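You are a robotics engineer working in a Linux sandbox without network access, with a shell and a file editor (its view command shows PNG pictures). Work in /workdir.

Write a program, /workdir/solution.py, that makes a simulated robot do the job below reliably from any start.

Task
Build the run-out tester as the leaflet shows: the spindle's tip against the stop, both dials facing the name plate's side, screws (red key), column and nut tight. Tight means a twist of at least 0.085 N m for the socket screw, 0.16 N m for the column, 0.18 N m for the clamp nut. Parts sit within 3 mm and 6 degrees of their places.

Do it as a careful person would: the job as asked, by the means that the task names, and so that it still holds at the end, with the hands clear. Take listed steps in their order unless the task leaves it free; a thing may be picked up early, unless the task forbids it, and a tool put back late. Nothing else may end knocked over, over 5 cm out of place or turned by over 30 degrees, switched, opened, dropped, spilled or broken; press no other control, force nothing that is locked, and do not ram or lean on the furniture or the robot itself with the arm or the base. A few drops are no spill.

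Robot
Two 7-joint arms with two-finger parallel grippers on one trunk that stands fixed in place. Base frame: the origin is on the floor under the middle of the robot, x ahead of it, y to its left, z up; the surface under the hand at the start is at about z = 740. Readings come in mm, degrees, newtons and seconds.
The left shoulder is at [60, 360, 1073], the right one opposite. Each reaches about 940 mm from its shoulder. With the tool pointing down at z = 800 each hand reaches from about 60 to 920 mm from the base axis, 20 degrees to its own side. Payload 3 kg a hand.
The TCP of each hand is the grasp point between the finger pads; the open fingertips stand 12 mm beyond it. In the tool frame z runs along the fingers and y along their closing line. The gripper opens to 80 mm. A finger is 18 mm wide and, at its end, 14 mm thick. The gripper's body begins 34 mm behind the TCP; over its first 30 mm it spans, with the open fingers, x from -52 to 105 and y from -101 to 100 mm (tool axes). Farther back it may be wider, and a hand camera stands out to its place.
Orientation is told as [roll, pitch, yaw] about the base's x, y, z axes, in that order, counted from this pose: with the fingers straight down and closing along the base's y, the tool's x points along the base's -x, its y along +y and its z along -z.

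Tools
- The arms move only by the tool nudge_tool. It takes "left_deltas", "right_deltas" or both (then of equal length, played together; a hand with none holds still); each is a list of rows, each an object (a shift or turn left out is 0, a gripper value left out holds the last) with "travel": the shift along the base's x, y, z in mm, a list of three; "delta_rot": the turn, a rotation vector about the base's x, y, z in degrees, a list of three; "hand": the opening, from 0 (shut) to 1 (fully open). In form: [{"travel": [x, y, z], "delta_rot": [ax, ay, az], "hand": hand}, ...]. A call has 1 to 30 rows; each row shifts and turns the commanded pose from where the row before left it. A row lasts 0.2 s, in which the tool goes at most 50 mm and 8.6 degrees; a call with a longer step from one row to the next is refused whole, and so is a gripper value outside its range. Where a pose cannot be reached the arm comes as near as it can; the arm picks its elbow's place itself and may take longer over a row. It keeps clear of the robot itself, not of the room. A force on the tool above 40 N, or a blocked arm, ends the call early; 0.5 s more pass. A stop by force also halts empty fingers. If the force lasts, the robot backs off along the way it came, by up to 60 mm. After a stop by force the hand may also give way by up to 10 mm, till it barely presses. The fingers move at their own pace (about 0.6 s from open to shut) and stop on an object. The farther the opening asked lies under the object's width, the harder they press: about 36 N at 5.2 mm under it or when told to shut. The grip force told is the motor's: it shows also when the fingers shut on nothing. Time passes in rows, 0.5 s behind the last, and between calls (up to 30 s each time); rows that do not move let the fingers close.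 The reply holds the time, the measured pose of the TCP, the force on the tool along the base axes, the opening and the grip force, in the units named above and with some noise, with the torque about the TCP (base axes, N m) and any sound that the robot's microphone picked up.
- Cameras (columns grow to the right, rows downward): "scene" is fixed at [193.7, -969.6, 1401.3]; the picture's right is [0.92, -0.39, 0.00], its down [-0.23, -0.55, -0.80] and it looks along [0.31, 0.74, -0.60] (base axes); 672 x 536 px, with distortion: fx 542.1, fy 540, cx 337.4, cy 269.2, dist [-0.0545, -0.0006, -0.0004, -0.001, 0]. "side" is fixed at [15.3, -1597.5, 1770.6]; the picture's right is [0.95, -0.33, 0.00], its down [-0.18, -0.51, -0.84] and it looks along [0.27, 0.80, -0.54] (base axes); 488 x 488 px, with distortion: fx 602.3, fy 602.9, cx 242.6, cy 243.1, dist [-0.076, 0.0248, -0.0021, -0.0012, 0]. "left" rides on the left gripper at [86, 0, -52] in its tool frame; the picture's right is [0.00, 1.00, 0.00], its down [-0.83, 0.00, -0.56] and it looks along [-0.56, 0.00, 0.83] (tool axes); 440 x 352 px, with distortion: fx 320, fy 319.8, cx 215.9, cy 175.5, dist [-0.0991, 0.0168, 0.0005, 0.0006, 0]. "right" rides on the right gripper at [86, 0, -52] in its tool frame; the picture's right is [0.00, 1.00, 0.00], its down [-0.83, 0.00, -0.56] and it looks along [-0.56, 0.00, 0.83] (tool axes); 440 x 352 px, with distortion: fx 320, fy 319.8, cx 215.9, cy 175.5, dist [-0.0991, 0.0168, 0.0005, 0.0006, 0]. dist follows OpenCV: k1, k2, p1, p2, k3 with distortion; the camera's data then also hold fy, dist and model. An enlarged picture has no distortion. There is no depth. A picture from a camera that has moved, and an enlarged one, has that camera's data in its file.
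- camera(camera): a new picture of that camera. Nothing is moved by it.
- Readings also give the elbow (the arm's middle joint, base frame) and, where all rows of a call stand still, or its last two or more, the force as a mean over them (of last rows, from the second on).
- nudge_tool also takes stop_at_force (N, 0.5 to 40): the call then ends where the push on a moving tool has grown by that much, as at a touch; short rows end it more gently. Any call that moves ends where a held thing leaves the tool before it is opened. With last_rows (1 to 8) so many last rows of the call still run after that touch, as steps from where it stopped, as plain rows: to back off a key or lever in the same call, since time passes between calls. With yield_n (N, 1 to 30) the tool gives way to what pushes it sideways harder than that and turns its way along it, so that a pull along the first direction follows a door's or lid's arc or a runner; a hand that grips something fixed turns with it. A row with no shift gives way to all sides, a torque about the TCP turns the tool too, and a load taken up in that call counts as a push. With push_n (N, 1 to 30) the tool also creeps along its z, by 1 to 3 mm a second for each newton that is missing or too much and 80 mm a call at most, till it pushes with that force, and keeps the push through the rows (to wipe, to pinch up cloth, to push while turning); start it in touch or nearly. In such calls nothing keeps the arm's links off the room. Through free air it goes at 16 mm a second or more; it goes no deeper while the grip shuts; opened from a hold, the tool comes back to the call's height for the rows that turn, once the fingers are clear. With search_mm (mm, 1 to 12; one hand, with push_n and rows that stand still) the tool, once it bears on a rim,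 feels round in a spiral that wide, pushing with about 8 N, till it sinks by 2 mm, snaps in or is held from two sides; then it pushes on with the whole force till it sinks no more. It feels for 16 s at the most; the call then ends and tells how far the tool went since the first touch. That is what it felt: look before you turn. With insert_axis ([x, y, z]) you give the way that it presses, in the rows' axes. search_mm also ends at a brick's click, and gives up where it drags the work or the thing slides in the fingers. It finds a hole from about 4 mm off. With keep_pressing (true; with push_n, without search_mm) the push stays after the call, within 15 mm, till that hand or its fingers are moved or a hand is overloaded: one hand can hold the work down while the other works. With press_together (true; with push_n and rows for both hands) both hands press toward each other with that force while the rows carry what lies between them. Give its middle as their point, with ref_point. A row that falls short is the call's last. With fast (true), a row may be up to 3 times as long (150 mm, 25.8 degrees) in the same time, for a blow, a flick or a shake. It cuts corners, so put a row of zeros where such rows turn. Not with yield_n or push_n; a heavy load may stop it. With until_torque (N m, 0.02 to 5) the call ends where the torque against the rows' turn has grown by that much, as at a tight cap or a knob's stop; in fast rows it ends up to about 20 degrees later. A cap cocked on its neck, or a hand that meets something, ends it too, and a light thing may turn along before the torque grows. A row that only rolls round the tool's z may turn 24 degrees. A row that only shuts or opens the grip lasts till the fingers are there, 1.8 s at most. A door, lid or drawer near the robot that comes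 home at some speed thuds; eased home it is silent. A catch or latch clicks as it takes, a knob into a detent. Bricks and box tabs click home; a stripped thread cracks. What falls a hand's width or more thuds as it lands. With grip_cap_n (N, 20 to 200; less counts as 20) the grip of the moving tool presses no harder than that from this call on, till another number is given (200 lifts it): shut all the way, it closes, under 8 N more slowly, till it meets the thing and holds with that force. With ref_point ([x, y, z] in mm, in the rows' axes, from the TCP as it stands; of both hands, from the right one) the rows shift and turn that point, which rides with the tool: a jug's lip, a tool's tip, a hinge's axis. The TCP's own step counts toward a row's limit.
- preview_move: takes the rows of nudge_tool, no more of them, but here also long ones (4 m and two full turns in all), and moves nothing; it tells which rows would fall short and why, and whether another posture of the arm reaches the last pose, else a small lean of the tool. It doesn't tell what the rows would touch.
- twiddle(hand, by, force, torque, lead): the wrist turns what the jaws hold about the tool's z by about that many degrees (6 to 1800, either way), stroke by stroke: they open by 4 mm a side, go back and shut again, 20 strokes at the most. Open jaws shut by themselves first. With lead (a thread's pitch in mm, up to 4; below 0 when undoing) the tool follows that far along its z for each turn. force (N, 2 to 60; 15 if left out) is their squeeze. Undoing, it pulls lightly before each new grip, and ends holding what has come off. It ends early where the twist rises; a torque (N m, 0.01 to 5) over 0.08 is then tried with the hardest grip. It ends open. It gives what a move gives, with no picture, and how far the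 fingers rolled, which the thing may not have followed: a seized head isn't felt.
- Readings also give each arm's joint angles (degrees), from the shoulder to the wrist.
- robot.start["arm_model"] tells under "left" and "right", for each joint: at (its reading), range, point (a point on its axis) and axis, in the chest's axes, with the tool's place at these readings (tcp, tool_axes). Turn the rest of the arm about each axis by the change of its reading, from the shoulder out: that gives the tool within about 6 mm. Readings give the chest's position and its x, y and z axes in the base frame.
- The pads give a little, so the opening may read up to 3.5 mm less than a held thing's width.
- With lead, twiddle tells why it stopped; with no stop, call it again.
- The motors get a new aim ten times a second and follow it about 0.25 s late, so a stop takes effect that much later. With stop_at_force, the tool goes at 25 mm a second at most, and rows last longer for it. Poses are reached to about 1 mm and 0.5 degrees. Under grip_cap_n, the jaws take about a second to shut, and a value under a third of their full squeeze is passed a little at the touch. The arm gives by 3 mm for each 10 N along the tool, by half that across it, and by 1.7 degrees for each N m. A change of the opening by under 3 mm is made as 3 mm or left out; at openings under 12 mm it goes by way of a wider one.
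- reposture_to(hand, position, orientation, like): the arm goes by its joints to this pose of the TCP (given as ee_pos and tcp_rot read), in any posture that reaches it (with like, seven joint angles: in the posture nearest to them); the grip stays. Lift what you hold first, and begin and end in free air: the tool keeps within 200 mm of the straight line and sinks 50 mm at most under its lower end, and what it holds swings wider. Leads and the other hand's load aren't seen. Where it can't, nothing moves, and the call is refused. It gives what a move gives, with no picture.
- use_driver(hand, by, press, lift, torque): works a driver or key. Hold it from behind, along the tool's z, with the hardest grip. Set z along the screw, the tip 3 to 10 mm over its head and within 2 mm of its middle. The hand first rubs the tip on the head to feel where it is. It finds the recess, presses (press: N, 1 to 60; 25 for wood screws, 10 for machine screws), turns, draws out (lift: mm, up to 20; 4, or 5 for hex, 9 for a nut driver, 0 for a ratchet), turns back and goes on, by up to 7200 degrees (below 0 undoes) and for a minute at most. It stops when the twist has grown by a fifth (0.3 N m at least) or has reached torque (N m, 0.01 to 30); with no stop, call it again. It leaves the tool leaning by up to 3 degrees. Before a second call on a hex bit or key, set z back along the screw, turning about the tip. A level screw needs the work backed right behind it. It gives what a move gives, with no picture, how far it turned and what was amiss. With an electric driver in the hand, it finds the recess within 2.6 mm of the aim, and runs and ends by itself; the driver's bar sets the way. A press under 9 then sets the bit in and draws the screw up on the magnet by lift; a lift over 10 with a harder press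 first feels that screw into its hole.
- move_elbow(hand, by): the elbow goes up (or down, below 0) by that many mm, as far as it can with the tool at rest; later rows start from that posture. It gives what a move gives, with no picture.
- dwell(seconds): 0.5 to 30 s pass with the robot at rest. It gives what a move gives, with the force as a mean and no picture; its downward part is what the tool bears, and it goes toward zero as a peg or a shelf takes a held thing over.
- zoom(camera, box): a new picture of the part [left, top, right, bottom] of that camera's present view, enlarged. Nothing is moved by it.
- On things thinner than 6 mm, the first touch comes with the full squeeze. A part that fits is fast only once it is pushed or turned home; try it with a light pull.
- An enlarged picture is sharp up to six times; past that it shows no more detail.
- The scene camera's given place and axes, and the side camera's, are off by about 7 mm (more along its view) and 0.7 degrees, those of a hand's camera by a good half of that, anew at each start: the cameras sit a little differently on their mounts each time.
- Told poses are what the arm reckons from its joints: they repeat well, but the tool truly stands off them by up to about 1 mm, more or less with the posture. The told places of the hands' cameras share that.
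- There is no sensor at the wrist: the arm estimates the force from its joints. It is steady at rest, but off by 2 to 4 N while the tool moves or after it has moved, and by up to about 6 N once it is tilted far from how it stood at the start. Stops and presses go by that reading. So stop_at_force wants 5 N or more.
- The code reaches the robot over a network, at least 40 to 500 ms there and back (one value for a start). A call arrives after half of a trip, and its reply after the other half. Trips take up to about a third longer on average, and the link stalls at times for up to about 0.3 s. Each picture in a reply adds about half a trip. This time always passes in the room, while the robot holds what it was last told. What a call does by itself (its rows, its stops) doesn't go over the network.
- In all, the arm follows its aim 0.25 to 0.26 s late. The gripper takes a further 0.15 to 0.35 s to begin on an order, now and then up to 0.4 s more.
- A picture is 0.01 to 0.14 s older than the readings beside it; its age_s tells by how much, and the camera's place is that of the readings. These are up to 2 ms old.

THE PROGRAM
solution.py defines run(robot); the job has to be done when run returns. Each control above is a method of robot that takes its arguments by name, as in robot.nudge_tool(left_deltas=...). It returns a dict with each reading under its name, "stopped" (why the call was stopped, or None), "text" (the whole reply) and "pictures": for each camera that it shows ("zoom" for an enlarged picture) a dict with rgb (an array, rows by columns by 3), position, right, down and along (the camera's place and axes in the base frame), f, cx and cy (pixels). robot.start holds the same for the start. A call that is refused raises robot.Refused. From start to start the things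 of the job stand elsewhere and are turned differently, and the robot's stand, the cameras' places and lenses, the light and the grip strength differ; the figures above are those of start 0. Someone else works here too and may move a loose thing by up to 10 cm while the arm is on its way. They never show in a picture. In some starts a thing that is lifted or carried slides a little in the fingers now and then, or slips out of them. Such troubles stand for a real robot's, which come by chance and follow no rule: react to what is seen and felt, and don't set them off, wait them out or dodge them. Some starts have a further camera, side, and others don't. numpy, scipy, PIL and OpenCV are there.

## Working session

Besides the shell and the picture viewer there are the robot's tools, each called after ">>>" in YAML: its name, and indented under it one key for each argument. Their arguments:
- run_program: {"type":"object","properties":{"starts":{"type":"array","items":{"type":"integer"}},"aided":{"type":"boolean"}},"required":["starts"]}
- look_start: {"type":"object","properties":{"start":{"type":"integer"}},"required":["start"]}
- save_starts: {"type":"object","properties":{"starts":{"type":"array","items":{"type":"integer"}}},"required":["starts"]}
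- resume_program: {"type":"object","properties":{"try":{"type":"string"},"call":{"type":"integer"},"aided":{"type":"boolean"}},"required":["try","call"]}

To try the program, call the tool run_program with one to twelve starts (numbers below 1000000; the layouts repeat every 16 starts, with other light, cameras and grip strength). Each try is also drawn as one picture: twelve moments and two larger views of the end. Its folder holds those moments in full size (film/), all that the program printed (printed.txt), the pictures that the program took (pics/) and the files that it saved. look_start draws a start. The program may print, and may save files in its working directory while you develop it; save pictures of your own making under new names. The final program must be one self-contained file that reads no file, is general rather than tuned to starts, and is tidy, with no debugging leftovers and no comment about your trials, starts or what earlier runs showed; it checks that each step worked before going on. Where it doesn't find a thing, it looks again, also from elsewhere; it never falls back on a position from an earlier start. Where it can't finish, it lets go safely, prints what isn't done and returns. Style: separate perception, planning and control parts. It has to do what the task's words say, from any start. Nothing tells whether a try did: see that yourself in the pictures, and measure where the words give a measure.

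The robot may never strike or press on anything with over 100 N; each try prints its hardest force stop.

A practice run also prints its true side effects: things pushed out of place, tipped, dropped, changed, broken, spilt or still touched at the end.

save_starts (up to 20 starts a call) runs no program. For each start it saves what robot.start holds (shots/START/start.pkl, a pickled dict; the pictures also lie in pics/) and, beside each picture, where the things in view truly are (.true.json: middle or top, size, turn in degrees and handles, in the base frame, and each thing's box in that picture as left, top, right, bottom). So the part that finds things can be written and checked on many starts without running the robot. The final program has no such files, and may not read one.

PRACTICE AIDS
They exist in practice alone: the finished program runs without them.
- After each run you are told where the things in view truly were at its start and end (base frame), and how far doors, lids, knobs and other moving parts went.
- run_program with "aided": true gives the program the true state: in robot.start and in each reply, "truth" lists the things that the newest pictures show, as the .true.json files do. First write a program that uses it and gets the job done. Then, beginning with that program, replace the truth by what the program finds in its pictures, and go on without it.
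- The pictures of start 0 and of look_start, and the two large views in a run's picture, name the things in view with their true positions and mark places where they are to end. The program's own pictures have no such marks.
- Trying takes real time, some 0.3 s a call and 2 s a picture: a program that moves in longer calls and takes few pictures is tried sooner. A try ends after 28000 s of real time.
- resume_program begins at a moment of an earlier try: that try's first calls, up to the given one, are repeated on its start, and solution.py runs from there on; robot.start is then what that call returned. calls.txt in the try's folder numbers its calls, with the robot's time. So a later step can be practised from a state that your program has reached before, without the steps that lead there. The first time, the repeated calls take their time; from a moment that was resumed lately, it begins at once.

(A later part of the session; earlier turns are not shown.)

```bash
cd /workdir && cat src/30_view.py src/35_fit.py src/55_world.py
```

```text
# ======================================================================================
# Perception: pictures
# ======================================================================================

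PIXEL_ORIGIN = 0.5
EDGE_CONTRAST = 5.0
DIRECTIONS = 8


def ramp(x, low, high):
    return np.clip((x - low) / (high - low), 0, 1)


def colour_norm(d):
    """The size of a colour difference, with hue counting more than brightness."""
    grey = d.mean(axis=-1)
    return np.sqrt(grey ** 2 + 1.5 * ((d - grey[..., None]) ** 2).sum(axis=-1))


def edge_quality(along, across):
    """From 0 to 1: how surely a change of colour along a normal is an edge with that normal."""
    clean = np.maximum(along - 0.7 * across - 1.0, 0)
    return clean ** 2 / (clean ** 2 + EDGE_CONTRAST ** 2) * (0.7 + 0.3 * clean / (clean + 25))


def tints(rgb, blur):
    """Redness, greenness and brightness on a log scale; shade changes only the last."""
    r, g, b = np.moveaxis(np.log(cv2.GaussianBlur(rgb.astype(np.float32), (0, 0), blur) + 4), -1, 0)
    return np.stack([r - b, g - (r + b) / 2, (r + g + b) / 3], axis=-1)


class Camera:
    """A hand's camera: its told place in the tool's frame, its offset from that, and the bench's tint in it."""

    def __init__(self, place):
        self.place, self.mount = place, np.eye(4)
        self.bench = np.zeros(3, np.float32)

    def balance(self, rgb):
        """Finds the bench's tint in a wide picture: it is common there, and so is the boards' redder one."""
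        t = tints(rgb, 1.5).reshape(-1, 3)
        counts, reds, greens = np.histogram2d(t[:, 0], t[:, 1], (80, 60), ((-0.4, 1.2), (-0.25, 0.35)))
        counts = cv2.GaussianBlur(counts, (0, 0), 1.5)
        both = counts[:-18] * np.sqrt(counts[18:])
        i, j = np.unravel_index(both.argmax(), both.shape)
        near = (np.abs(t[:, 0] - reds[i]) < 0.07) & (np.abs(t[:, 1] - greens[j]) < 0.035)
        self.bench = np.median(t[near], axis=0)


class View:
    """One picture with its camera. hands are the robot's hands as things, the camera's own first."""

    def __init__(self, picture, camera, hands):
        self.rgb, self.camera, self.hands = np.asarray(picture["rgb"]), camera, hands
        u, _, vt = np.linalg.svd(np.column_stack([picture["right"], picture["down"], picture["along"]]))
        self.told = pose(apply(hands[0].T, camera.place), u @ vt)
        self.f = np.array([picture["f"], picture.get("fy", picture["f"])], float)
        self.c = np.array([picture["cx"], picture["cy"]], float)
        self.dist = np.asarray(picture.get("dist", np.zeros(5)), float)
        self.size = np.array(self.rgb.shape[1::-1])
        self.tones = np.sqrt(cv2.GaussianBlur(self.rgb.astype(np.float32), (0, 0), 0.7) + 6) * 16
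        self.place()

    def place(self, correction=np.eye(4)):
        self.T = correction @ self.told @ self.camera.mount
        self.eye = self.T[:3, 3]

    def project(self, points):
        """Pixel positions of base-frame points; points behind the camera land far outside."""
        q = (points - self.eye) @ self.T[:3, :3]
        z = np.maximum(q[..., 2], 1e-3)
        x, y = q[..., 0] / z, q[..., 1] / z
        if self.dist.any():
            k1, k2, p1, p2, _ = self.dist
            r2 = np.minimum(x * x + y * y, 1.5)
            g = 1 + r2 * (k1 + r2 * k2)
            x, y = x * g + 2 * p1 * x * y + p2 * (r2 + 2 * x * x), y * g + p1 * (r2 + 2 * y * y) + 2 * p2 * x * y
        return np.clip(np.stack([x, y], axis=-1) * self.f + self.c - PIXEL_ORIGIN, -9999, 9999)

    def rays(self, pixels):
        K = np.array([[self.f[0], 0, self.c[0]], [0, self.f[1], self.c[1]], [0, 0, 1]])
        pixels = np.asarray(pixels, float).reshape(-1, 1, 2) + PIXEL_ORIGIN
        xy = cv2.undistortPoints(pixels, K, self.dist)[:, 0]
        return unit(np.column_stack([xy, np.ones(len(xy))]) @ self.T[:3, :3].T)

    def on_level(self, pixels, z):
        """Where the sight lines of pixels meet a level plane."""
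        rays = self.rays(pixels)
        return self.eye + rays * ((z - self.eye[2]) / np.minimum(rays[:, 2], -1e-3))[:, None]

    def inside(self, pixels, margin=0):
        return ((pixels >= margin) & (pixels <= self.size - 1 - margin)).all(axis=-1)

    def scale(self, point):
        """Pixels per millimetre at a point."""
        return self.f[0] / max((point - self.eye) @ self.T[:3, 2], 1.0)

    def sees(self, points, others=(), but=None):
        """Which points are in the picture and not behind the hands or other things, but one."""
        seen = self.inside(self.project(points), 3)
        if seen.any():
            middle = points.mean(0)
            spread = np.linalg.norm(points - middle, axis=1).max()
            sight = unit(self.eye - middle)
            for thing, shrink in [(t, -1.0) for t in self.hands] + [(t, 0.7) for t in others]:
                off = thing.centre - middle
                if seen.any() and thing is not but and np.linalg.norm(off - sight * max(off @ sight, 0)) < spread + thing.shape.radius:
                    back = inverse(thing.T)
                    seen[seen] = ~thing.shape.hides(apply(back, points[seen]), apply(back, self.eye), shrink)
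        return seen

    def silhouette(self, things, grow=0):
        """A mask of the pixels that things cover, grown or shrunk by some pixels."""
        mask = np.zeros(self.size[::-1], np.uint8)
        for thing in things:
            for hull, _ in thing.shape.solids:
                corners = apply(thing.T, hull.points[hull.vertices])
                corners = corners[(corners - self.eye) @ self.T[:3, 2] > 25]
                if len(corners) > 2:
                    cv2.fillConvexPoly(mask, cv2.convexHull(np.rint(self.project(corners)).astype(np.int32)), 1)
        kernel = np.ones((2 * abs(int(grow)) + 1,) * 2, np.uint8)
        return (cv2.dilate if grow > 0 else cv2.erode)(mask, kernel).astype(bool)

    def colours(self, boards=()):
        """For each pixel and each colour, from 0 to 1: how much the pixel is of that colour."""
        red, green, bright = np.moveaxis(tints(self.rgb, 0.9 if self.dist.any() else 1.4) - self.camera.bench, -1, 0)
        wooden = self.silhouette(boards, -2)
        maps = np.zeros((*red.shape, len(COLOURS)), np.float32)
        maps[..., GREEN] = ramp(green - 0.15 * red, 0.12, 0.32) * ramp(-red, -0.4, -0.1)
        maps[..., GOLD] = ramp(green, 0.04, 0.14) * ramp(red, 0.35, 0.7)
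        maps[..., BLUE] = ramp(-red, 0.45, 0.75) * (1 - maps[..., GREEN])
        maps[..., RED] = ramp(-green, 0.2, 0.4) * ramp(red, 0.3, 0.6)
        plain = np.clip(1 - maps.sum(axis=-1), 0, 1)
        neutral = plain * np.where(wooden, ramp(-red, -0.38, -0.15), ramp(-red - green, 0.04, 0.15))
        maps[..., WOOD] = plain * ramp(red, 0.2, 0.38)
        maps[..., BENCH] = np.clip(plain - neutral - maps[..., WOOD], 0, 1) * ramp(bright, -1.2, -0.8)
        maps[..., GREY] = neutral
        maps[..., LIGHT] = np.maximum(neutral * ramp(bright, -1.0, -0.5), plain * ramp(bright, 0.5, 0.7))
        maps[..., DARK] = plain * ramp(-bright, 0.3, 0.7) * np.maximum(neutral, 0.6 * ramp(-bright, 1.2, 1.9))
        return maps

    def contrast(self, pixels, normals, reach, step):
        """Edge strength along the normals, from -reach to reach steps, and across them."""
        offsets = np.arange(-reach - 1, reach + 2) * step
        across = normals[:, ::-1] * (1, -1)
        image = self.tones if step <= 1 else cv2.GaussianBlur(self.tones, (0, 0), 0.5 * step)
        lanes = [sample(image, (pixels + across * side * step)[:, None] + offsets[None, :, None] * normals[:, None])
                 for side in (-1, 0, 1)]
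        mean = sum(lanes) / 3
        return colour_norm(mean[:, 2:] - mean[:, :-2]), colour_norm(lanes[2] - lanes[0])[:, 1:-1]


def sample(image, pixels):
    """An image's values at a grid of pixel positions."""
    u, v = pixels[..., 0].astype(np.float32), pixels[..., 1].astype(np.float32)
    planes = [image[..., i:i + 4] for i in range(0, image.shape[2], 4)] if image.ndim == 3 else [image]
    return np.dstack([cv2.remap(np.ascontiguousarray(plane), u, v, cv2.INTER_LINEAR, borderMode=cv2.BORDER_REPLICATE)
                      for plane in planes])


class Patch:
    """A view redrawn on a plane through the pose T, with res mm to a cell.

    layers holds, for each edge direction and then for each colour, how well each cell shows it."""

    def __init__(self, view, colours, covered, T, res, half):
        self.view, self.T, self.res, self.half = view, T, res, np.broadcast_to(half, 2)
        u, v = np.meshgrid(*(np.arange(-n, n + 1) * res for n in self.half))
        self.points = apply(T, np.dstack([u, v, 0 * u]))
        pixels = view.project(self.points)
        blur = 0.4 * res * view.scale(T[:3, 3])
        soften = lambda image: cv2.GaussianBlur(image, (0, 0), blur) if blur > 0.7 else image
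        self.valid = view.inside(pixels, 1) & (sample(covered.astype(np.float32), pixels)[..., 0] < 0.5)
        tones = sample(soften(view.tones), pixels)
        gain = 0.25 * max(1.0, 0.4 / blur) ** 0.7
        du, dv = (gain * cv2.Sobel(tones, cv2.CV_32F, *order) for order in ((1, 0), (0, 1)))
        angles = np.pi * np.arange(DIRECTIONS) / DIRECTIONS
        along = np.stack([colour_norm(du * np.float32(np.cos(a)) + dv * np.float32(np.sin(a))) for a in angles])
        strongest = along.max(axis=0)
        ridge = ramp(strongest / (cv2.blur(strongest, (5, 5)) + 1), 0.8, 1.3)
        edges = ridge * edge_quality(0.7 * along, np.roll(along, DIRECTIONS // 2, axis=0))
        edges = [0.3 * e + 0.7 * cv2.dilate(e, np.ones((3, 3), np.uint8)) for e in edges]
        self.layers = np.concatenate([edges, np.moveaxis(sample(soften(colours), pixels), -1, 0)])
        self.blank(~self.valid)

    def blank(self, cells):
        self.valid &= ~cells
        self.layers[:, cells] = 0.25

    def cells(self, points):
        """Where the sight lines of points cross the patch, in cells from its middle."""
        back = inverse(self.T)
        eye, points = apply(back, self.view.eye), apply(back, points)
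        return (eye[:2] + (points[..., :2] - eye[:2]) * eye[2] / (eye[2] - points[..., 2:])) / self.res


def direction_layer(along):
    """The layer that shows edges which run along these 2D vectors."""
    return np.rint(np.arctan2(along[..., 0], -along[..., 1]) * DIRECTIONS / np.pi).astype(int) % DIRECTIONS
# ======================================================================================
# Perception: the fit of a thing's edges to pictures
# ======================================================================================

class Matches:
    """The picture edges that lie within reach (mm) of a thing's edge points in one view."""

    def __init__(self, view, thing, reach, others=(), stride=1):
        self.view, self.thing, T = view, thing, thing.T
        local, tangents = thing.shape.outline(apply(inverse(T), view.eye), stride)
        points = apply(T, local)
        seen = view.sees(points, others, thing)
        self.local, points, tangents = local[seen], points[seen], tangents[seen] @ T[:3, :3].T
        self.count, self.share = len(points), seen.mean() if len(seen) else 0.0
        if self.count < 4:
            return
        self.scale = view.scale(points.mean(0))
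        self.reach = max(2.0, reach * self.scale)
        self.pixels = view.project(points)
        self.normals = unit(view.project(points + 0.1 * tangents) - self.pixels)[:, ::-1] * (1, -1)
        step = max(1.0, self.reach / 8, self.scale / 4)
        steps = int(np.ceil(self.reach / step)) + 1
        strength, across = view.contrast(self.pixels, self.normals, steps, step)
        before, middle, after = strength[:, :-2], strength[:, 1:-1], strength[:, 2:]
        fine = 0.5 * (before - after) / np.minimum(before - 2 * middle + after, -1e-6)
        self.offsets = (np.arange(1 - steps, steps) + np.clip(fine, -0.5, 0.5)) * step
        self.quality = ((middle >= before) & (middle > after)) * edge_quality(middle, across[:, 1:-1])

    def residuals(self, T):
        """For each point: the way to the likeliest edge in pixels, and the weight of that edge."""
        moved = np.sum((self.view.project(apply(T, self.local)) - self.pixels) * self.normals, axis=1)
        ways = self.offsets - moved[:, None]
        weights = self.quality / (1 + (ways / (0.6 * self.reach)) ** 2) ** 2
        best = weights.argmax(axis=1)[:, None]
        return np.take_along_axis(ways, best, 1)[:, 0], np.take_along_axis(weights, best, 1)[:, 0]

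    def jacobian(self, T, about):
        """How the points move along their normals with a small shift and turn about a point."""
        points = apply(T, self.local)
        q = (points - self.view.eye) @ self.view.T[:3, :3]
        n = self.normals * self.view.f / q[:, 2:]
        g = np.column_stack([n, -np.sum(n * q[:, :2], axis=1) / q[:, 2]]) @ self.view.T[:3, :3].T
        return np.hstack([g, np.cross(points - about, g)])

    @property
    def trust(self):
        """The weight of one pixel of residual: neighbouring points err together, and so do the models."""
        return 0.25 / (0.4 ** 2 + (0.15 * self.scale) ** 2 + (0.12 * self.reach) ** 2)


@dataclass
class Prior:
    """A belief that a pose is near T: the doubts (mm, degrees) along and about the axes R, at the point held."""
    T: np.ndarray
    shift: tuple = (50, 50, 50)
    turn: tuple = (90, 90, 90)
    R: np.ndarray = field(default_factory=lambda: np.eye(3))
    held: np.ndarray = None

    def pull(self, T, pivot):
        """The stiffness, and the pull back to the belief, for a pose that turns about its own point pivot."""
        held = pivot if self.held is None else apply(inverse(self.T), self.held)
        H, lever = np.zeros((6, 6)), np.eye(6)
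        H[:3, :3] = self.R / np.square(self.shift) @ self.R.T
        H[3:, 3:] = self.R / np.radians(self.turn) ** 2 @ self.R.T
        lever[:3, 3:] = np.cross(T[:3, :3] @ (held - pivot), np.eye(3))
        back = np.concatenate([apply(self.T, held) - apply(T, held), np.radians(rotvec(self.T[:3, :3] @ T[:3, :3].T))])
        return lever.T @ H @ lever, lever.T @ H @ back


def lying_flat(T):
    return Prior(T, (50, 50, 0.4), (0.05, 0.05, 90))


def fit(things, views, reaches, others=(), priors=None, cameras=(), stride=1):
    """Moves things, and the mounts of the cameras named, until their edges match the views."""
    priors = priors or [Prior(thing.T) for thing in things]
    size = 6 * (len(things) + len(cameras))
    block = lambda i: slice(6 * i, 6 * i + 6)
    for reach in reaches:
        matches = [(i, Matches(view, thing, reach, others, stride)) for i, thing in enumerate(things) for view in views]
        matches += [(None, Matches(view, view.hands[0], min(reach, 0.6 * reach + 0.1, 5)))
                    for view in views if view.camera in cameras]
        for _ in range(3):
            H, g = np.zeros((size, size)), np.zeros(size)
            for i, m in matches:
                if m.count >= 4:
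                    T, J = m.thing.T, np.zeros((m.count, size))
                    if i is not None:
                        J[:, block(i)] = m.jacobian(T, m.thing.centre)
                    if m.view.camera in cameras:
                        J[:, block(len(things) + cameras.index(m.view.camera))] = \
                            -m.jacobian(T, m.view.eye) @ np.kron(np.eye(2), m.view.T[:3, :3])
                    ways, weights = m.residuals(T)
                    weights = weights * m.trust * (1.0 if i is None else stride)
                    H += J.T @ (J * weights[:, None])
                    g += J.T @ (weights * ways)
            pulls = [prior.pull(thing.T, thing.shape.centre) for thing, prior in zip(things, priors)]
            pulls += [Prior(np.eye(4), (5, 5, 5), (0.5, 0.5, 0.5)).pull(camera.mount, 0 * Z) for camera in cameras]
            for i, (stiffness, pull) in enumerate(pulls):
                H[block(i), block(i)] += stiffness + np.diag([0.05] * 3 + [10.0] * 3)
                g[block(i)] += pull
            steps = np.linalg.solve(H, g).reshape(-1, 6)
            for thing, step in zip(things, steps):
                thing.T = twisted(thing.T, step, thing.centre)
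            for camera, step in zip(cameras, steps[len(things):]):
                camera.mount = camera.mount @ twisted(np.eye(4), step, 0 * Z)
            for view in views if cameras else ():
                view.place()


def edge_score(thing, views, others=(), stride=1):
    """From 0 to 1: how well the edges that should show do show; and how many views' worth of them that is."""
    matches = [m for m in (Matches(view, thing, 1.2, others, stride) for view in views) if m.count >= 4]
    shares = [m.share for m in matches]
    return sum(m.share * m.residuals(thing.T)[1].mean() for m in matches) / max(sum(shares), 1e-9), sum(shares)
# ======================================================================================
# Planning: what is on the bench, and the room that it leaves
# ======================================================================================

class Failure(Exception):
    """A step did not work."""


class World:
    """The things on the bench, as far as they are known."""

    def __init__(self):
        self.base = Thing(BASE)
        self.boards, self.scenery = [], []
        self.parts = [Thing(kind) for kind in PARTS for _ in range(kind.count)]
        self.built = []

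    @property
    def fixtures(self):
        return [self.base] + self.boards + self.scenery

    def known(self, *but):
        return [part for part in self.parts if part.T is not None and part not in but]

    def things(self, *but):
        return [thing for thing in self.fixtures + self.parts if thing.T is not None and thing not in but]

    def loose(self, kind=None):
        return [part for part in self.parts if part not in self.built and kind in (None, part.kind)]

    def holders(self, kind):
        return [board.T @ T for board in self.boards for holder, T in HOLDERS.get(kind, ()) if board.kind is holder]

    def unseen(self):
        """Stand-ins, in their holders, for the parts whose place is not known."""
        return [Thing(part.kind, T) for part in self.parts if part.T is None for T in self.holders(part.kind)]

    def move(self, fixture, T):
        """Gives a fixture a new pose; what is built on the base goes with it."""
        for part in self.built if fixture is self.base else ():
            part.T = T @ inverse(fixture.T) @ part.T
        fixture.T = T

    @property
    def front(self):
        """The x at which the boards begin, a little way in from the bench's edge."""
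        return min(apply(board.T, board.shape.corners)[:, 0].min() for board in self.boards)

    def near_edge(self, point):
        return point[0] < self.front + 70

    def on_bench(self, points):
        """Which points lie near the boards or the base, and not before the bench's edge."""
        near = [thing.shape.distance(apply(inverse(thing.T), points)) < 170 for thing in self.boards + [self.base]]
        return np.any(near, axis=0) & (points[:, 0] > self.front - 60)

    def set_down(self, part):
        """Corrects the lean and the height of a part that all but rests on a board or the bench."""
        down, bottoms = -part.T[2, :3], part.shape.bottoms
        if part.kind.round:
            bottoms = np.column_stack([np.outer(np.hypot(*bottoms.T[:2]), unit(down[:2] + 1e-9)), bottoms[:, 2]])
        bottom = part.T[:3, :3] @ bottoms[np.argmax(bottoms @ down)]
        if angle_between(bottom, -Z) < max(3.5, 120 / part.shape.radius):
            part.T = pose(part.centre, aligning(bottom, -Z) @ part.T[:3, :3]) @ pose(-part.shape.centre)
        corners = apply(part.T, part.shape.corners)
        over_board = [(np.abs(apply(inverse(board.T), corners)[:, :2]) < (133, 153)).all(axis=1) for board in self.boards]
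        height = (corners[:, 2] - np.where(np.any(over_board, axis=0), BOARD_Z, TABLE_Z)).min()
        if -3 < height < 1.2:
            part.T = shifted(part.T, -height * Z)


class Room:
    """The free room among some things, and beside the links of an arm."""

    def __init__(self, things, links=np.zeros((0, 3))):
        self.links = links
        self.items = [(thing.shape, inverse(thing.T), apply(thing.T, thing.shape.skin)) for thing in things]
        self.lows = np.array([skin.min(0) for *_, skin in self.items]).reshape(-1, 3)
        self.highs = np.array([skin.max(0) for *_, skin in self.items]).reshape(-1, 3)

    def near(self, low, high):
        return [self.items[i] for i in np.flatnonzero(((self.lows < high) & (self.highs > low)).all(axis=1))]

    def around(self, shape, T, most=15.0):
        """How far a shape at a pose is from everything, up to most; below 0 it collides."""
        corners, back = apply(T, shape.corners), inverse(T)
        low, high = corners.min(0) - most, corners.max(0) + most
        least = min(most, corners[:, 2].min() - TABLE_Z)
        if len(self.links):
            least = min(least, shape.distance(apply(back, self.links)).min() - LINK_RADIUS)
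        for other, other_back, skin in self.near(low, high):
            if least < -1:
                break
            skin = skin[((skin > low) & (skin < high)).all(axis=1)]
            least = min(least, other.distance(apply(other_back, corners)).min(),
                        shape.distance(apply(back, skin)).min() if len(skin) else most)
        return least

    def around_links(self, links, most=15.0):
        """The same for the links of an arm."""
        reach = LINK_RADIUS + most
        gaps = [reach, links[:, 2].min() - TABLE_Z]
        for other, back, skin in self.near(links.min(0) - reach, links.max(0) + reach):
            close = links[other.distance(apply(back, links)) < reach]
            if len(close):
                gaps.append(np.linalg.norm(skin[::4, None] - close, axis=2).min() if other.radius < 200 else
                            other.distance(apply(back, close)).min())
        if len(self.links):
            gaps.append(np.linalg.norm(links[:, None] - self.links, axis=2).min() - LINK_RADIUS)
        return min(gaps) - LINK_RADIUS

    def posture(self, chain, T):
        """The easiest posture that reaches a pose with its links clear, or None."""
        return next((q for q in chain.postures(T) if self.around_links(chain.links(q)) > 12), None)


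def lying_on(part, others):
    """Those of the others that lifting the part would lift or tip."""
    def hit(other):
        room = Room([other])
        now = room.around(part.shape, shifted(part.T, 3 * Z))
        return min(room.around(part.shape, shifted(part.T, rise * Z)) for rise in (7, 12, 20, 35)) < min(now, -1.0) \
            or now < -2.5

    return [other for other in others if other.centre[2] > part.centre[2] - 8 and hit(other)]


def resting_places(world, part, count=16):
    """Poses in which a part could be laid aside, on a board or between the two, with free room round them."""
    bottoms = part.shape.bottoms @ part.T[:3, :3].T
    level = aligning(bottoms[np.argmin(bottoms[:, 2])], -Z) @ part.T[:3, :3]
    body = (part.shape.skin - part.shape.centre) @ level.T
    plan_view = thinned(body * (1, 1, 0), 5)
    things = world.things(part) + world.unseen()
    skins = np.vstack([apply(thing.T, thing.shape.skin) for thing in things])
    right, left = sorted(board.centre[1] for board in world.boards)
    on_boards = [apply(board.T, (x, y, 0)) for board in world.boards for x in range(-105, 106, 15) for y in range(-120, 121, 15)]
    between = [(x, y, TABLE_Z) for x in range(400, 680, 15) for y in np.arange(right, left, 15)]
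    rated = []
    for spots in (np.array(on_boards), np.array(between)):
        empty = [thing.shape.distance(apply(inverse(thing.T), spots + 5 * Z)) > 3 for thing in things]
        spots = spots[np.all(empty, axis=0) & (spots[:, 0] > max(400, world.front + 70))]
        if len(spots):
            clutter = cKDTree(skins[skins[:, 2] > spots[0, 2] - 3, :2])
            away = np.linalg.norm(spots - part.centre, axis=1)
            for yaw in (0, 45, -45, 90, -90):
                outline = plan_view @ turn(Z, yaw).T
                free = clutter.query((spots[:, None] + outline)[..., :2], distance_upper_bound=45)[0].min(axis=1).clip(0, 45)
                rated += [(away[i] / 25 - free[i], spots[i], yaw) for i in np.flatnonzero((free > 8) & (away > 40))]
    chosen = []
    for _, spot, yaw in sorted(rated, key=lambda entry: entry[0]):
        if len(chosen) < count and all(np.linalg.norm(spot - other) > 40 or yaw != turned for other, turned in chosen):
            chosen.append((spot, yaw))
    return [pose(spot - body[:, 2].min() * Z, turn(Z, yaw) @ level) @ pose(-part.shape.centre) for spot, yaw in chosen]
```

```bash
cd /workdir && cat src/60_grasps.py
```

```text
# ======================================================================================
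# Planning: how a part is taken, handed over and put in
# ======================================================================================

STAND_OFF = 45.0            # the straight way into and out of a grasp
FINGER_GAPS = ((6.0, 0.0), (3.5, 0.5), (2.0, 1.3))      # between each open finger and the part, with its cost
PAD_SPOTS = ((0, 3, 0.0), (0, 6, 0.2), (0, 8, 0.6), (0, 9.5, 1.2), (4.5, 7.5, 1.0), (-4.5, 7.5, 1.0))
HAND_OVER_COST = 3.5
PUSH_RUN_UP = 9.0           # how far behind the spindle's place the fingers come down


def along_axis(width, *stations):
    """Pinches across a round part, for (place on its axis, cost) pairs."""
    return [((0, 0, z), Y, width, cost) for z, cost in stations]


# Where a part can be pinched: (point, closing line, width, cost).
PINCHES = {
    VEE: [((0, -2, 19), X, 14, 0), ((0, -26, 4.7), X, 14, 1.2), ((0, 0, 24), Y, 30, 0.4), ((0, -11.5, 5), Y, 53, 1.5),
          ((0, 10, 17), Z, 34, 1.2), ((0, -10, 17), Z, 34, 1.2), ((0, -28, 4.7), Z, 9.4, 1.5)],
    SCREW: along_axis(9.9, (19, 0), (20, 0.3)) + along_axis(5.7, (5, 0.2), (3, 0.4)) + [((0, 0, 11), Z, 22, 1.5)],
    KEY: [((0, 0, 104.5), Y, 15, 0), ((0, 0, 70), Y, 5.2, 2), ((0, 0, 70), X, 5.2, 2)],
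    ROD: along_axis(8, (86, 0), (70, 0.2), (50, 0.3)),
    STOP: along_axis(12, (41, 0), (28, 0.3)) + along_axis(8, (4, 1)),
    SPINDLE: along_axis(8, *((z, abs(z - 78) / 50) for z in range(36, 101, 8))) + along_axis(11.8, (127, 0.8)),
    COLUMN: along_axis(18, (62, 0), (66, 0.3), (70, 1), (48, 0.1), (35, 0), (24, 0)) + along_axis(28.6, (6, 1))
    + along_axis(7.6, (84, 2.5)),
    SLEEVE: along_axis(28, (42, 0), (45, 0.3), (25, 0), (11, 0.2)) + [((0, 0, 25), Z, 50, 1.2)],
    ARM: [((0, y, 6), X, 32, abs(y + 30) / 40) for y in (-48, -34, -17, 0)]
    + [((x, -70, 6), Y, 20, 1.5) for x in (-27, 27)] + [((0, y, 6), Z, 12, 1) for y in (-70, -48, -17)],
    WASHER: along_axis(28, (4, 0)) + [((8, 0, 4), Z, 8, 0.6)],
    NUT: along_axis(32.4, (12.5, 0), (15, 0.3)) + along_axis(20, (2.5, 1)) + [((0, 0, 10), Z, 20, 0.8)],
    DIAL: [((0, 0, z), Y, 18.2, 0) for z in (2, 9)] + [((0, 0, 0), turn(Y, a) @ X, 41, 0.3 + abs(a) / 60) for a in (0, 25, -25, 50, -50)]
    + [((0, 0, -37), turn(Z, a) @ X, 8, 0.9) for a in range(0, 180, 15)],
}


@dataclass(eq=False)
class Grasp:
    """A way to hold a part: T is the tool's pose in the part's frame. A family differs only in the way of approach."""
    T: np.ndarray
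    width: float
    cost: float
    rough: bool = False
    family: tuple = ()

    @property
    def coaxial(self):
        return self.T[2, 2] < -0.9985 and np.hypot(*self.T[:2, 3]) < 2.5


@lru_cache(maxsize=None)
def grasps(kind):
    """The grasps that a kind's pinches allow, from all sides."""
    found = []
    for point, closing, width, cost in PINCHES[kind]:
        angles = range(0, 360, 15) if not kind.round or point[0] else (0,) if closing is Z else range(0, 181, 15)
        for angle, side in itertools.product(angles, (1, -1)):
            approach = turn(closing, angle) @ frame(closing, -Z)[:, 0]
            R = frame(approach, np.cross(side * closing, approach))
            found += [Grasp(pose(point - R @ (x, 0, z), R), width, cost + extra + 0.15 * (angle % 90 != 0),
                            family=(point, width, x, z)) for x, z, extra in PAD_SPOTS]
    return found


def rough_grasps(part):
    """Grasps from above at any angle, in which the part turns as the jaws shut: good enough to drag it out."""
    found, skin = [], apply(part.T, part.shape.skin)
    offsets = np.arange(-part.shape.radius - 3, part.shape.radius + 4, 2.5 if part.shape.radius < 15 else 6)
    for yaw, pitch, offset in itertools.product(range(0, 360, 15), (0, 20, -20), offsets):
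        R = tool_rotation(yaw, pitch)
        T = pose(part.centre + offset * unit(R[:, 0] * (1, 1, 0)), R)
        T[2, 3] += skin[:, 2].min() + 0.5 - apply(T, hand_shape(10).corners)[:, 2].min()
        between = apply(inverse(T), skin)
        between = between[np.abs(between[:, 0]) < 9.5]
        if len(between) and np.ptp(between[:, 0]) > 6 and np.ptp(between[:, 1]) < 62:
            T = T @ pose(Y * (between[:, 1].min() + between[:, 1].max()) / 2)
            found.append(Grasp(inverse(part.T) @ T, np.ceil(np.ptp(between[:, 1])),
                               1 + abs(offset) / part.shape.radius + np.ptp(between[:, 1]) / part.shape.radius, True))
    return found


@lru_cache(maxsize=None)
def way_is_free(kind, grasp, finger_gap):
    """Whether the open fingers get in and out past the part itself, and only the pads touch it when they shut."""
    skin, hand = apply(inverse(grasp.T), kind.shape.skin), hand_shape(grasp.width + 2 * finger_gap)
    return (grasp.rough or hand_shape(grasp.width + 2).distance(skin).min() > 0.3) and \
        all(hand.distance(skin + d * Z).min() > 0.6 * min(finger_gap, 3.5) for d in (0, 8, 18, 30, STAND_OFF))


def same_poses(kind, T, step=15):
    """The poses that a part cannot tell from T; those of a round part include the ones with a level y axis."""
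    if not kind.round:
        return kind.likenesses(T)
    level = lambda P: pose(P[:3, 3], frame(P[:3, 2], Z if abs(P[2, 2]) < 0.99 else X))
    return [level(P) @ spin(Z, angle) for P in kind.likenesses(T) for angle in range(0, 360, step)]


@dataclass(eq=False)
class Contact:
    """An arm's tool at a part, with the opening at which it comes or goes and its posture."""
    arm: object
    grasp: Grasp
    part_pose: np.ndarray
    opening: float
    posture: np.ndarray
    cost: float

    @property
    def T(self):
        return self.part_pose @ self.grasp.T


@dataclass
class Plan:
    """Take, give and receive (None without a hand-over), and put."""
    cost: float
    take: Contact
    put: Contact
    give: Contact = None
    receive: Contact = None


class Site:
    """The ways in which the hands can get at a part in any of some poses. They are worked out when asked for."""

    def __init__(self, kind, ways, poses, things, lean_cost, rise, shunned=()):
        self.kind, self.poses, self.rise, self.shunned = kind, poses, rise, shunned
        self.room = Room([thing for thing in things if thing.kind.colour != SOFT])
        self.soft = Room([thing for thing in things if thing.kind.colour == SOFT])
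        downward = -np.array(poses)[:, 2, :3] @ np.array([grasp.T[:3, 2] for grasp in ways]).T
        lean = np.degrees(np.arccos(np.clip(downward.T, -1, 1)))
        self.bounds = dict(zip(ways, np.where(lean < 66, lean_cost * (lean / 30) ** 2, np.inf)))
        self.least = {grasp: bounds.min() for grasp, bounds in self.bounds.items()}
        self.fit = lru_cache(maxsize=None)(self.fit)
        self.best = lru_cache(maxsize=None)(self.best)

    def fit(self, grasp, p):
        """The cost of the tightness round a grasp at the pose number p, and the best opening there."""
        T = self.poses[p] @ grasp.T
        best = np.inf, None
        for finger_gap, cost in FINGER_GAPS:
            hand = hand_shape(grasp.width + 2 * finger_gap)
            if cost < best[0] and self.room.around(hand, T, 1) > -0.5 and way_is_free(self.kind, grasp, finger_gap):
                free = 5.0
                for step in [shifted(T, Z * z) for z in (4, 15, *range(30, int(self.rise), 20))] + \
                            [backed(T, d) for d in (12, 25, STAND_OFF)]:
                    free = min(free, self.room.around(hand, step, 5)) if free > 0.5 else free
                if free > 0.5:
                    cost += 0.12 * (5 - free) ** 2 + (self.soft.items != [] and self.soft.around(hand, T, 1) < 0)
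                    best = min(best, (cost, grasp.width + 2 * finger_gap))
        return best

    def best(self, grasp, arm):
        """The best contact of an arm by a grasp, or None."""
        best, bounds = None, self.bounds[grasp]
        for p in np.argsort(bounds):
            if bounds[p] + 0.15 >= (best.cost if best else np.inf):
                break
            T = self.poses[p] @ grasp.T
            cost, opening = self.fit(grasp, p)
            cost += bounds[p] + sum(5.0 for other, S in self.shunned if other is arm and
                                            (np.array(gap(S, T)) < (12, 25)).all())
            if cost < (best.cost if best else np.inf):
                q = self.room.posture(arm.chain, T)
                if q is not None and cost + arm.chain.strain(q) < (best.cost if best else np.inf):
                    best = Contact(arm, grasp, self.poses[p], opening, q, cost + arm.chain.strain(q))
        return best


class Planner:
    """Finds the cheapest way to bring a part to one of some poses."""

    def __init__(self, world, arms):
        self.world, self.arms = world, arms

    def plan(self, part, goals, rise, coaxial=False, shunned=()):
        """rise: how far above its goal the part comes in; shunned: (arm, tool pose) pairs that have failed."""
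        takes = Site(part.kind, grasps(part.kind), same_poses(part.kind, part.T), self.world.things(part), 0.5, 20, shunned)
        puts = self.puts(part, goals, rise, coaxial)
        best = self.direct(takes, puts)
        if best is None or best.cost > HAND_OVER_COST + 1:
            limit = best.cost if best else np.inf
            best = self.handed(self.contacts(takes, 0.8, limit), puts, limit) or best
        return best

    def pass_on(self, arm, goals, rise, coaxial):
        """A plan in which an arm hands the part that it holds to the other, or None."""
        held = Contact(arm, arm.grasp, arm.load.T, arm.pinch + 7, arm.joints, 0)
        return self.handed([(0, held)], self.puts(arm.load, goals, rise, coaxial), np.inf)

    def puts(self, part, goals, rise, coaxial):
        ways = [grasp for grasp in grasps(part.kind) if grasp.coaxial or not coaxial]
        return Site(part.kind, ways, goals, self.world.things(part), 1.6, rise)

    def aside(self, part, shunned=()):
        """A plan to lay a part down in the open, or None."""
        kind, things, places = part.kind, self.world.things(part), resting_places(self.world, part)
        for ways, poses in ((grasps(kind), same_poses(kind, part.T)), (rough_grasps(part), [part.T])):
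            ways = [Grasp(inverse(part.T) @ P @ grasp.T, grasp.width, grasp.cost, grasp.rough)
                    for P in poses for grasp in ways if (P @ grasp.T)[2, 2] < -0.7]
            if ways and places:
                plan = self.direct(Site(kind, ways, [part.T], things, 0.5, 20, shunned), Site(kind, ways, places, things, 0.5, 20))
                if plan:
                    return plan
        return None

    def put(self, arm, goals, rise):
        """The best contact at one of some poses for the part that an arm holds, or None."""
        part, grasp = arm.load, arm.grasp
        return Site(part.kind, [grasp], goals, self.world.things(part), 1.6, rise).best(grasp, arm)

    def strokes(self, part, thread):
        """The best arm to screw a part down from above: that arm, its posture and pose where a stroke begins, and
        the angle of a stroke."""
        room, hand, step = Room(self.world.things(part)), hand_shape(thread.opening), 7.5
        tools = [pose(apply(part.T, thread.grip_height * Z), tool_rotation(-step * k)) for k in range(round(360 / step))]
        free = [min(room.around(hand, shifted(T, z * Z), 3) for z in (-thread.length, 0, 15)) > 2 for T in tools]
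        options = []
        for arm, first in itertools.product(self.arms, range(1, len(tools))[::2]):
            q = start = room.posture(arm.chain, tools[first]) if free[first - 1] and free[first] else None
            strain = 0.0
            for count in range(1, 17 if q is not None else 0):
                k = (first + count) % len(tools)
                q = arm.chain.trace(q, [tools[k]]) if free[k] else None
                if q is None or arm.chain.margin(q)[6] < 12:
                    break
                strain = max(strain, arm.chain.strain(q), arm.chain.strain(start))
                options.append((strain - count * step / 40, (arm, start, tools[first], count * step)))
        options = [option for option in options if option[1][3] >= 40]
        if not options:
            raise Failure(f"there is no room to turn the {part.kind.name}")
        return min(options, key=lambda option: option[0])[1]

    def pusher(self, seat):
        """The best arm to push the spindle's thick end with its shut fingers: that arm, its posture, and the tool's
        pose in the base's frame at which the spindle is home."""
        base, room, options = self.world.base, Room(self.world.things(seat.part)), []
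        end = apply(seat.T, seat.kind.shape.corners[:, 2].max() * Z)
        for arm, yaw, lean in itertools.product(self.arms, (0, 180), (0, 15, 30, 42)):
            R = turn(Y, lean) @ tool_rotation(yaw)
            touch = pose(end - R @ (9 if yaw == 0 else -9, 0, 8 if lean == 0 else 9.5), R)
            tools = [base.T @ shifted(touch, (back, 0, up)) for back, up in ((-2, 0), (PUSH_RUN_UP, 0), (5, 20), (5, STAND_OFF))]
            q = room.posture(arm.chain, tools[1]) if min(room.around(hand_shape(0), T, 4) for T in tools) > 3 else None
            options += [] if q is None else [(arm.chain.strain(q) + lean / 60, (arm, q, touch))]
        if not options:
            raise Failure("the spindle's end is out of reach")
        return min(options, key=lambda option: option[0])[1]

    def crossing(self, contact):
        """The cost of reaching over to the other arm's side."""
        return max(0.0, -contact.T[1, 3] * np.sign(contact.arm.chain.points[1, 1]) + 60) / 150

    def direct(self, takes, puts):
        """The best plan in which one hand takes and puts the part, or None."""
        bound = lambda grasp: 1.5 * grasp.cost + takes.least[grasp] + puts.least[grasp]
        best = None
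        for grasp in sorted(puts.least, key=bound):
            if bound(grasp) + 0.3 >= (best.cost if best else np.inf):
                break
            for arm in self.arms:
                take = takes.best(grasp, arm)
                put = take and puts.best(grasp, arm)
                if put:
                    cost = 1.5 * grasp.cost + take.cost + put.cost + self.crossing(take)
                    if best is None or cost < best.cost:
                        best = Plan(cost, take, put)
        return best

    def contacts(self, site, weight, limit):
        """The best few contacts of each family at a site, with their costs; the grasp's own counts by weight."""
        bound = lambda grasp: weight * grasp.cost + site.least[grasp]
        found, taken = [], Counter()
        for grasp in sorted(site.least, key=bound):
            if bound(grasp) + HAND_OVER_COST >= limit:
                break
            if taken[grasp.family] < 8:
                contacts = list(filter(None, (site.best(grasp, arm) for arm in self.arms)))
                found += [(weight * grasp.cost + contact.cost + self.crossing(contact), contact) for contact in contacts]
                taken[grasp.family] += bool(contacts)
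        return found

    def handed(self, takes, site, limit):
        """The best plan with a hand-over from one of the rated contacts takes that costs less than limit, or None."""
        puts = takes and self.contacts(site, 1.2, limit - min(cost for cost, _ in takes))
        if not puts:
            return None
        turns = same_poses(site.kind, np.eye(4), 45)
        tools = np.array([[P @ put.grasp.T for P in turns] for _, put in puts])
        widths = np.array([[put.grasp.width] for _, put in puts])
        costs = np.array([[cost + a + HAND_OVER_COST for a, _ in puts] for cost, _ in takes])
        possible = np.array([tips_apart(take.grasp, tools, widths) & [[put.arm is not take.arm] for _, put in puts]
                             for _, take in takes]) & (costs < limit)[:, :, None]
        choices = np.argwhere(possible)
        best, tried = None, 0
        for t, p, k in choices[np.argsort(costs[choices[:, 0], choices[:, 1]], kind="stable")][:6000]:
            (_, take), (_, put), cost = takes[t], puts[p], costs[t, p]
            if cost + 0.3 >= limit or tried > (10 if best else 60):
                break
            tightness, opening = hands_apart(take.grasp, put.grasp, tuple(turns[k].ravel()))
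            if cost + tightness < limit:
                tried += 1
                meeting = self.meeting(site.room, take, put, turns[k], opening)
                if meeting and cost + tightness + meeting[0].cost + meeting[1].cost < limit:
                    limit = cost + tightness + meeting[0].cost + meeting[1].cost
                    best = Plan(limit, take, put, *meeting)
        return best

    def meeting(self, room, take, put, P, opening):
        """The two contacts of a hand-over, low over a free spot of the bench; or None."""
        giver, taker = take.grasp.T[:3, 2], (P @ put.grasp.T)[:3, 2]
        across = -np.sign(take.arm.chain.points[1, 1]) * Y
        level = frame(across, -Z) @ frame(giver - taker, giver + taker).T

        def contacts(point, R):
            T = pose(point, R) @ pose(-take.grasp.T[:3, 3])
            found = []
            for arm, grasp, part_pose, width in ((take.arm, take.grasp, T, take.grasp.width + 7), (put.arm, put.grasp, T @ P, opening)):
                tool = part_pose @ grasp.T
                q = room.posture(arm.chain, tool) if room.around(hand_shape(width), tool, 25) > 20 else None
                if q is None or room.posture(arm.chain, backed(tool, STAND_OFF)) is None:
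                    return None
                found.append(Contact(arm, grasp, part_pose, width, q,
                                     0.5 * arm.chain.strain(q) + 0.4 * max(tool[2, 2] + 0.7, 0)))
            links = [contact.arm.chain.links(contact.posture) for contact in found]
            return found if Room([], links[0]).around_links(links[1]) > 10 else None

        rolls = (0, 30, -30, 60, -60) if angle_between(giver, taker) < 150 else range(0, 360, 45)
        turns = [turn(Z, yaw) @ turn(Y, roll) @ level for yaw in (0, 30, -30) for roll in rolls]
        rated = [(found[0].cost + found[1].cost, R) for R, found in ((R, contacts((480, 0, 980), R)) for R in turns) if found]
        spots = sorted(itertools.product((420, 480, 540), (-180, -90, 0, 90, 180), (860, 900, 940, 980)),
                       key=lambda p: p[2] - min(np.linalg.norm(p[:2] - self.world.base.centre[:2]), 170) + 0.1 * abs(p[1]))
        for cost, R in sorted(rated, key=lambda entry: entry[0])[:1]:
            for spot in spots:
                found = contacts(spot, R)
                if found and found[0].cost + found[1].cost < cost + 0.4:
                    return found
        return None


def tips_apart(giver, tools, widths):
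    """A quick test of many tool poses on a part: whether their fingertips stay off those of a hand that holds it."""
    T = inverse(giver.T) @ tools
    apart = T[..., 2, 2] < 0.55
    for x, side, out, z in itertools.product((-6.5, 0, 6.5), (-1, 1), (1, 12), (12, 2)):
        p = T[..., :3, 3] + x * T[..., :3, 0] + (side * (widths / 2 + out))[..., None] * T[..., :3, 1] + z * T[..., :3, 2]
        apart &= (np.abs(p[..., 0]) > 10.5) | (p[..., 2] > 13) | (np.abs(np.abs(p[..., 1]) - giver.width / 2 - 7) > 9)
    return apart


@lru_cache(maxsize=None)
def hands_apart(giver, taker, likeness):
    """The cost of the tightness between two hands on one part, and the opening for the one that takes it."""
    T = inverse(giver.T) @ np.reshape(likeness, (4, 4)) @ taker.T
    if T[2, 2] > 0.55:
        return np.inf, None
    high = shifted(np.eye(4), 2 * TABLE_Z * Z)
    for finger_gap, cost in FINGER_GAPS[:2]:
        free = 6.0
        moves = [(giver.width, taker.width + 2 * finger_gap, backed(T, d)) for d in (0, 10, 22, STAND_OFF)]
        moves += [(giver.width + 7, taker.width, shifted(T, d * Z)) for d in (0, 10, 22, STAND_OFF)]
        for giver_opening, taker_opening, P in moves:
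            if free > 2.4:
                free = min(free, hand_room(round(giver_opening)).around(hand_shape(taker_opening), high @ P, 6))
        if free > 2.4:
            return cost + 0.15 * (6 - free) ** 2, taker.width + 2 * finger_gap
    return np.inf, None


@lru_cache(maxsize=None)
def hand_room(opening):
    """The room round a hand that stands far above the bench."""
    return Room([Thing(hand_kind(opening), pose(2 * TABLE_Z * Z))])
```

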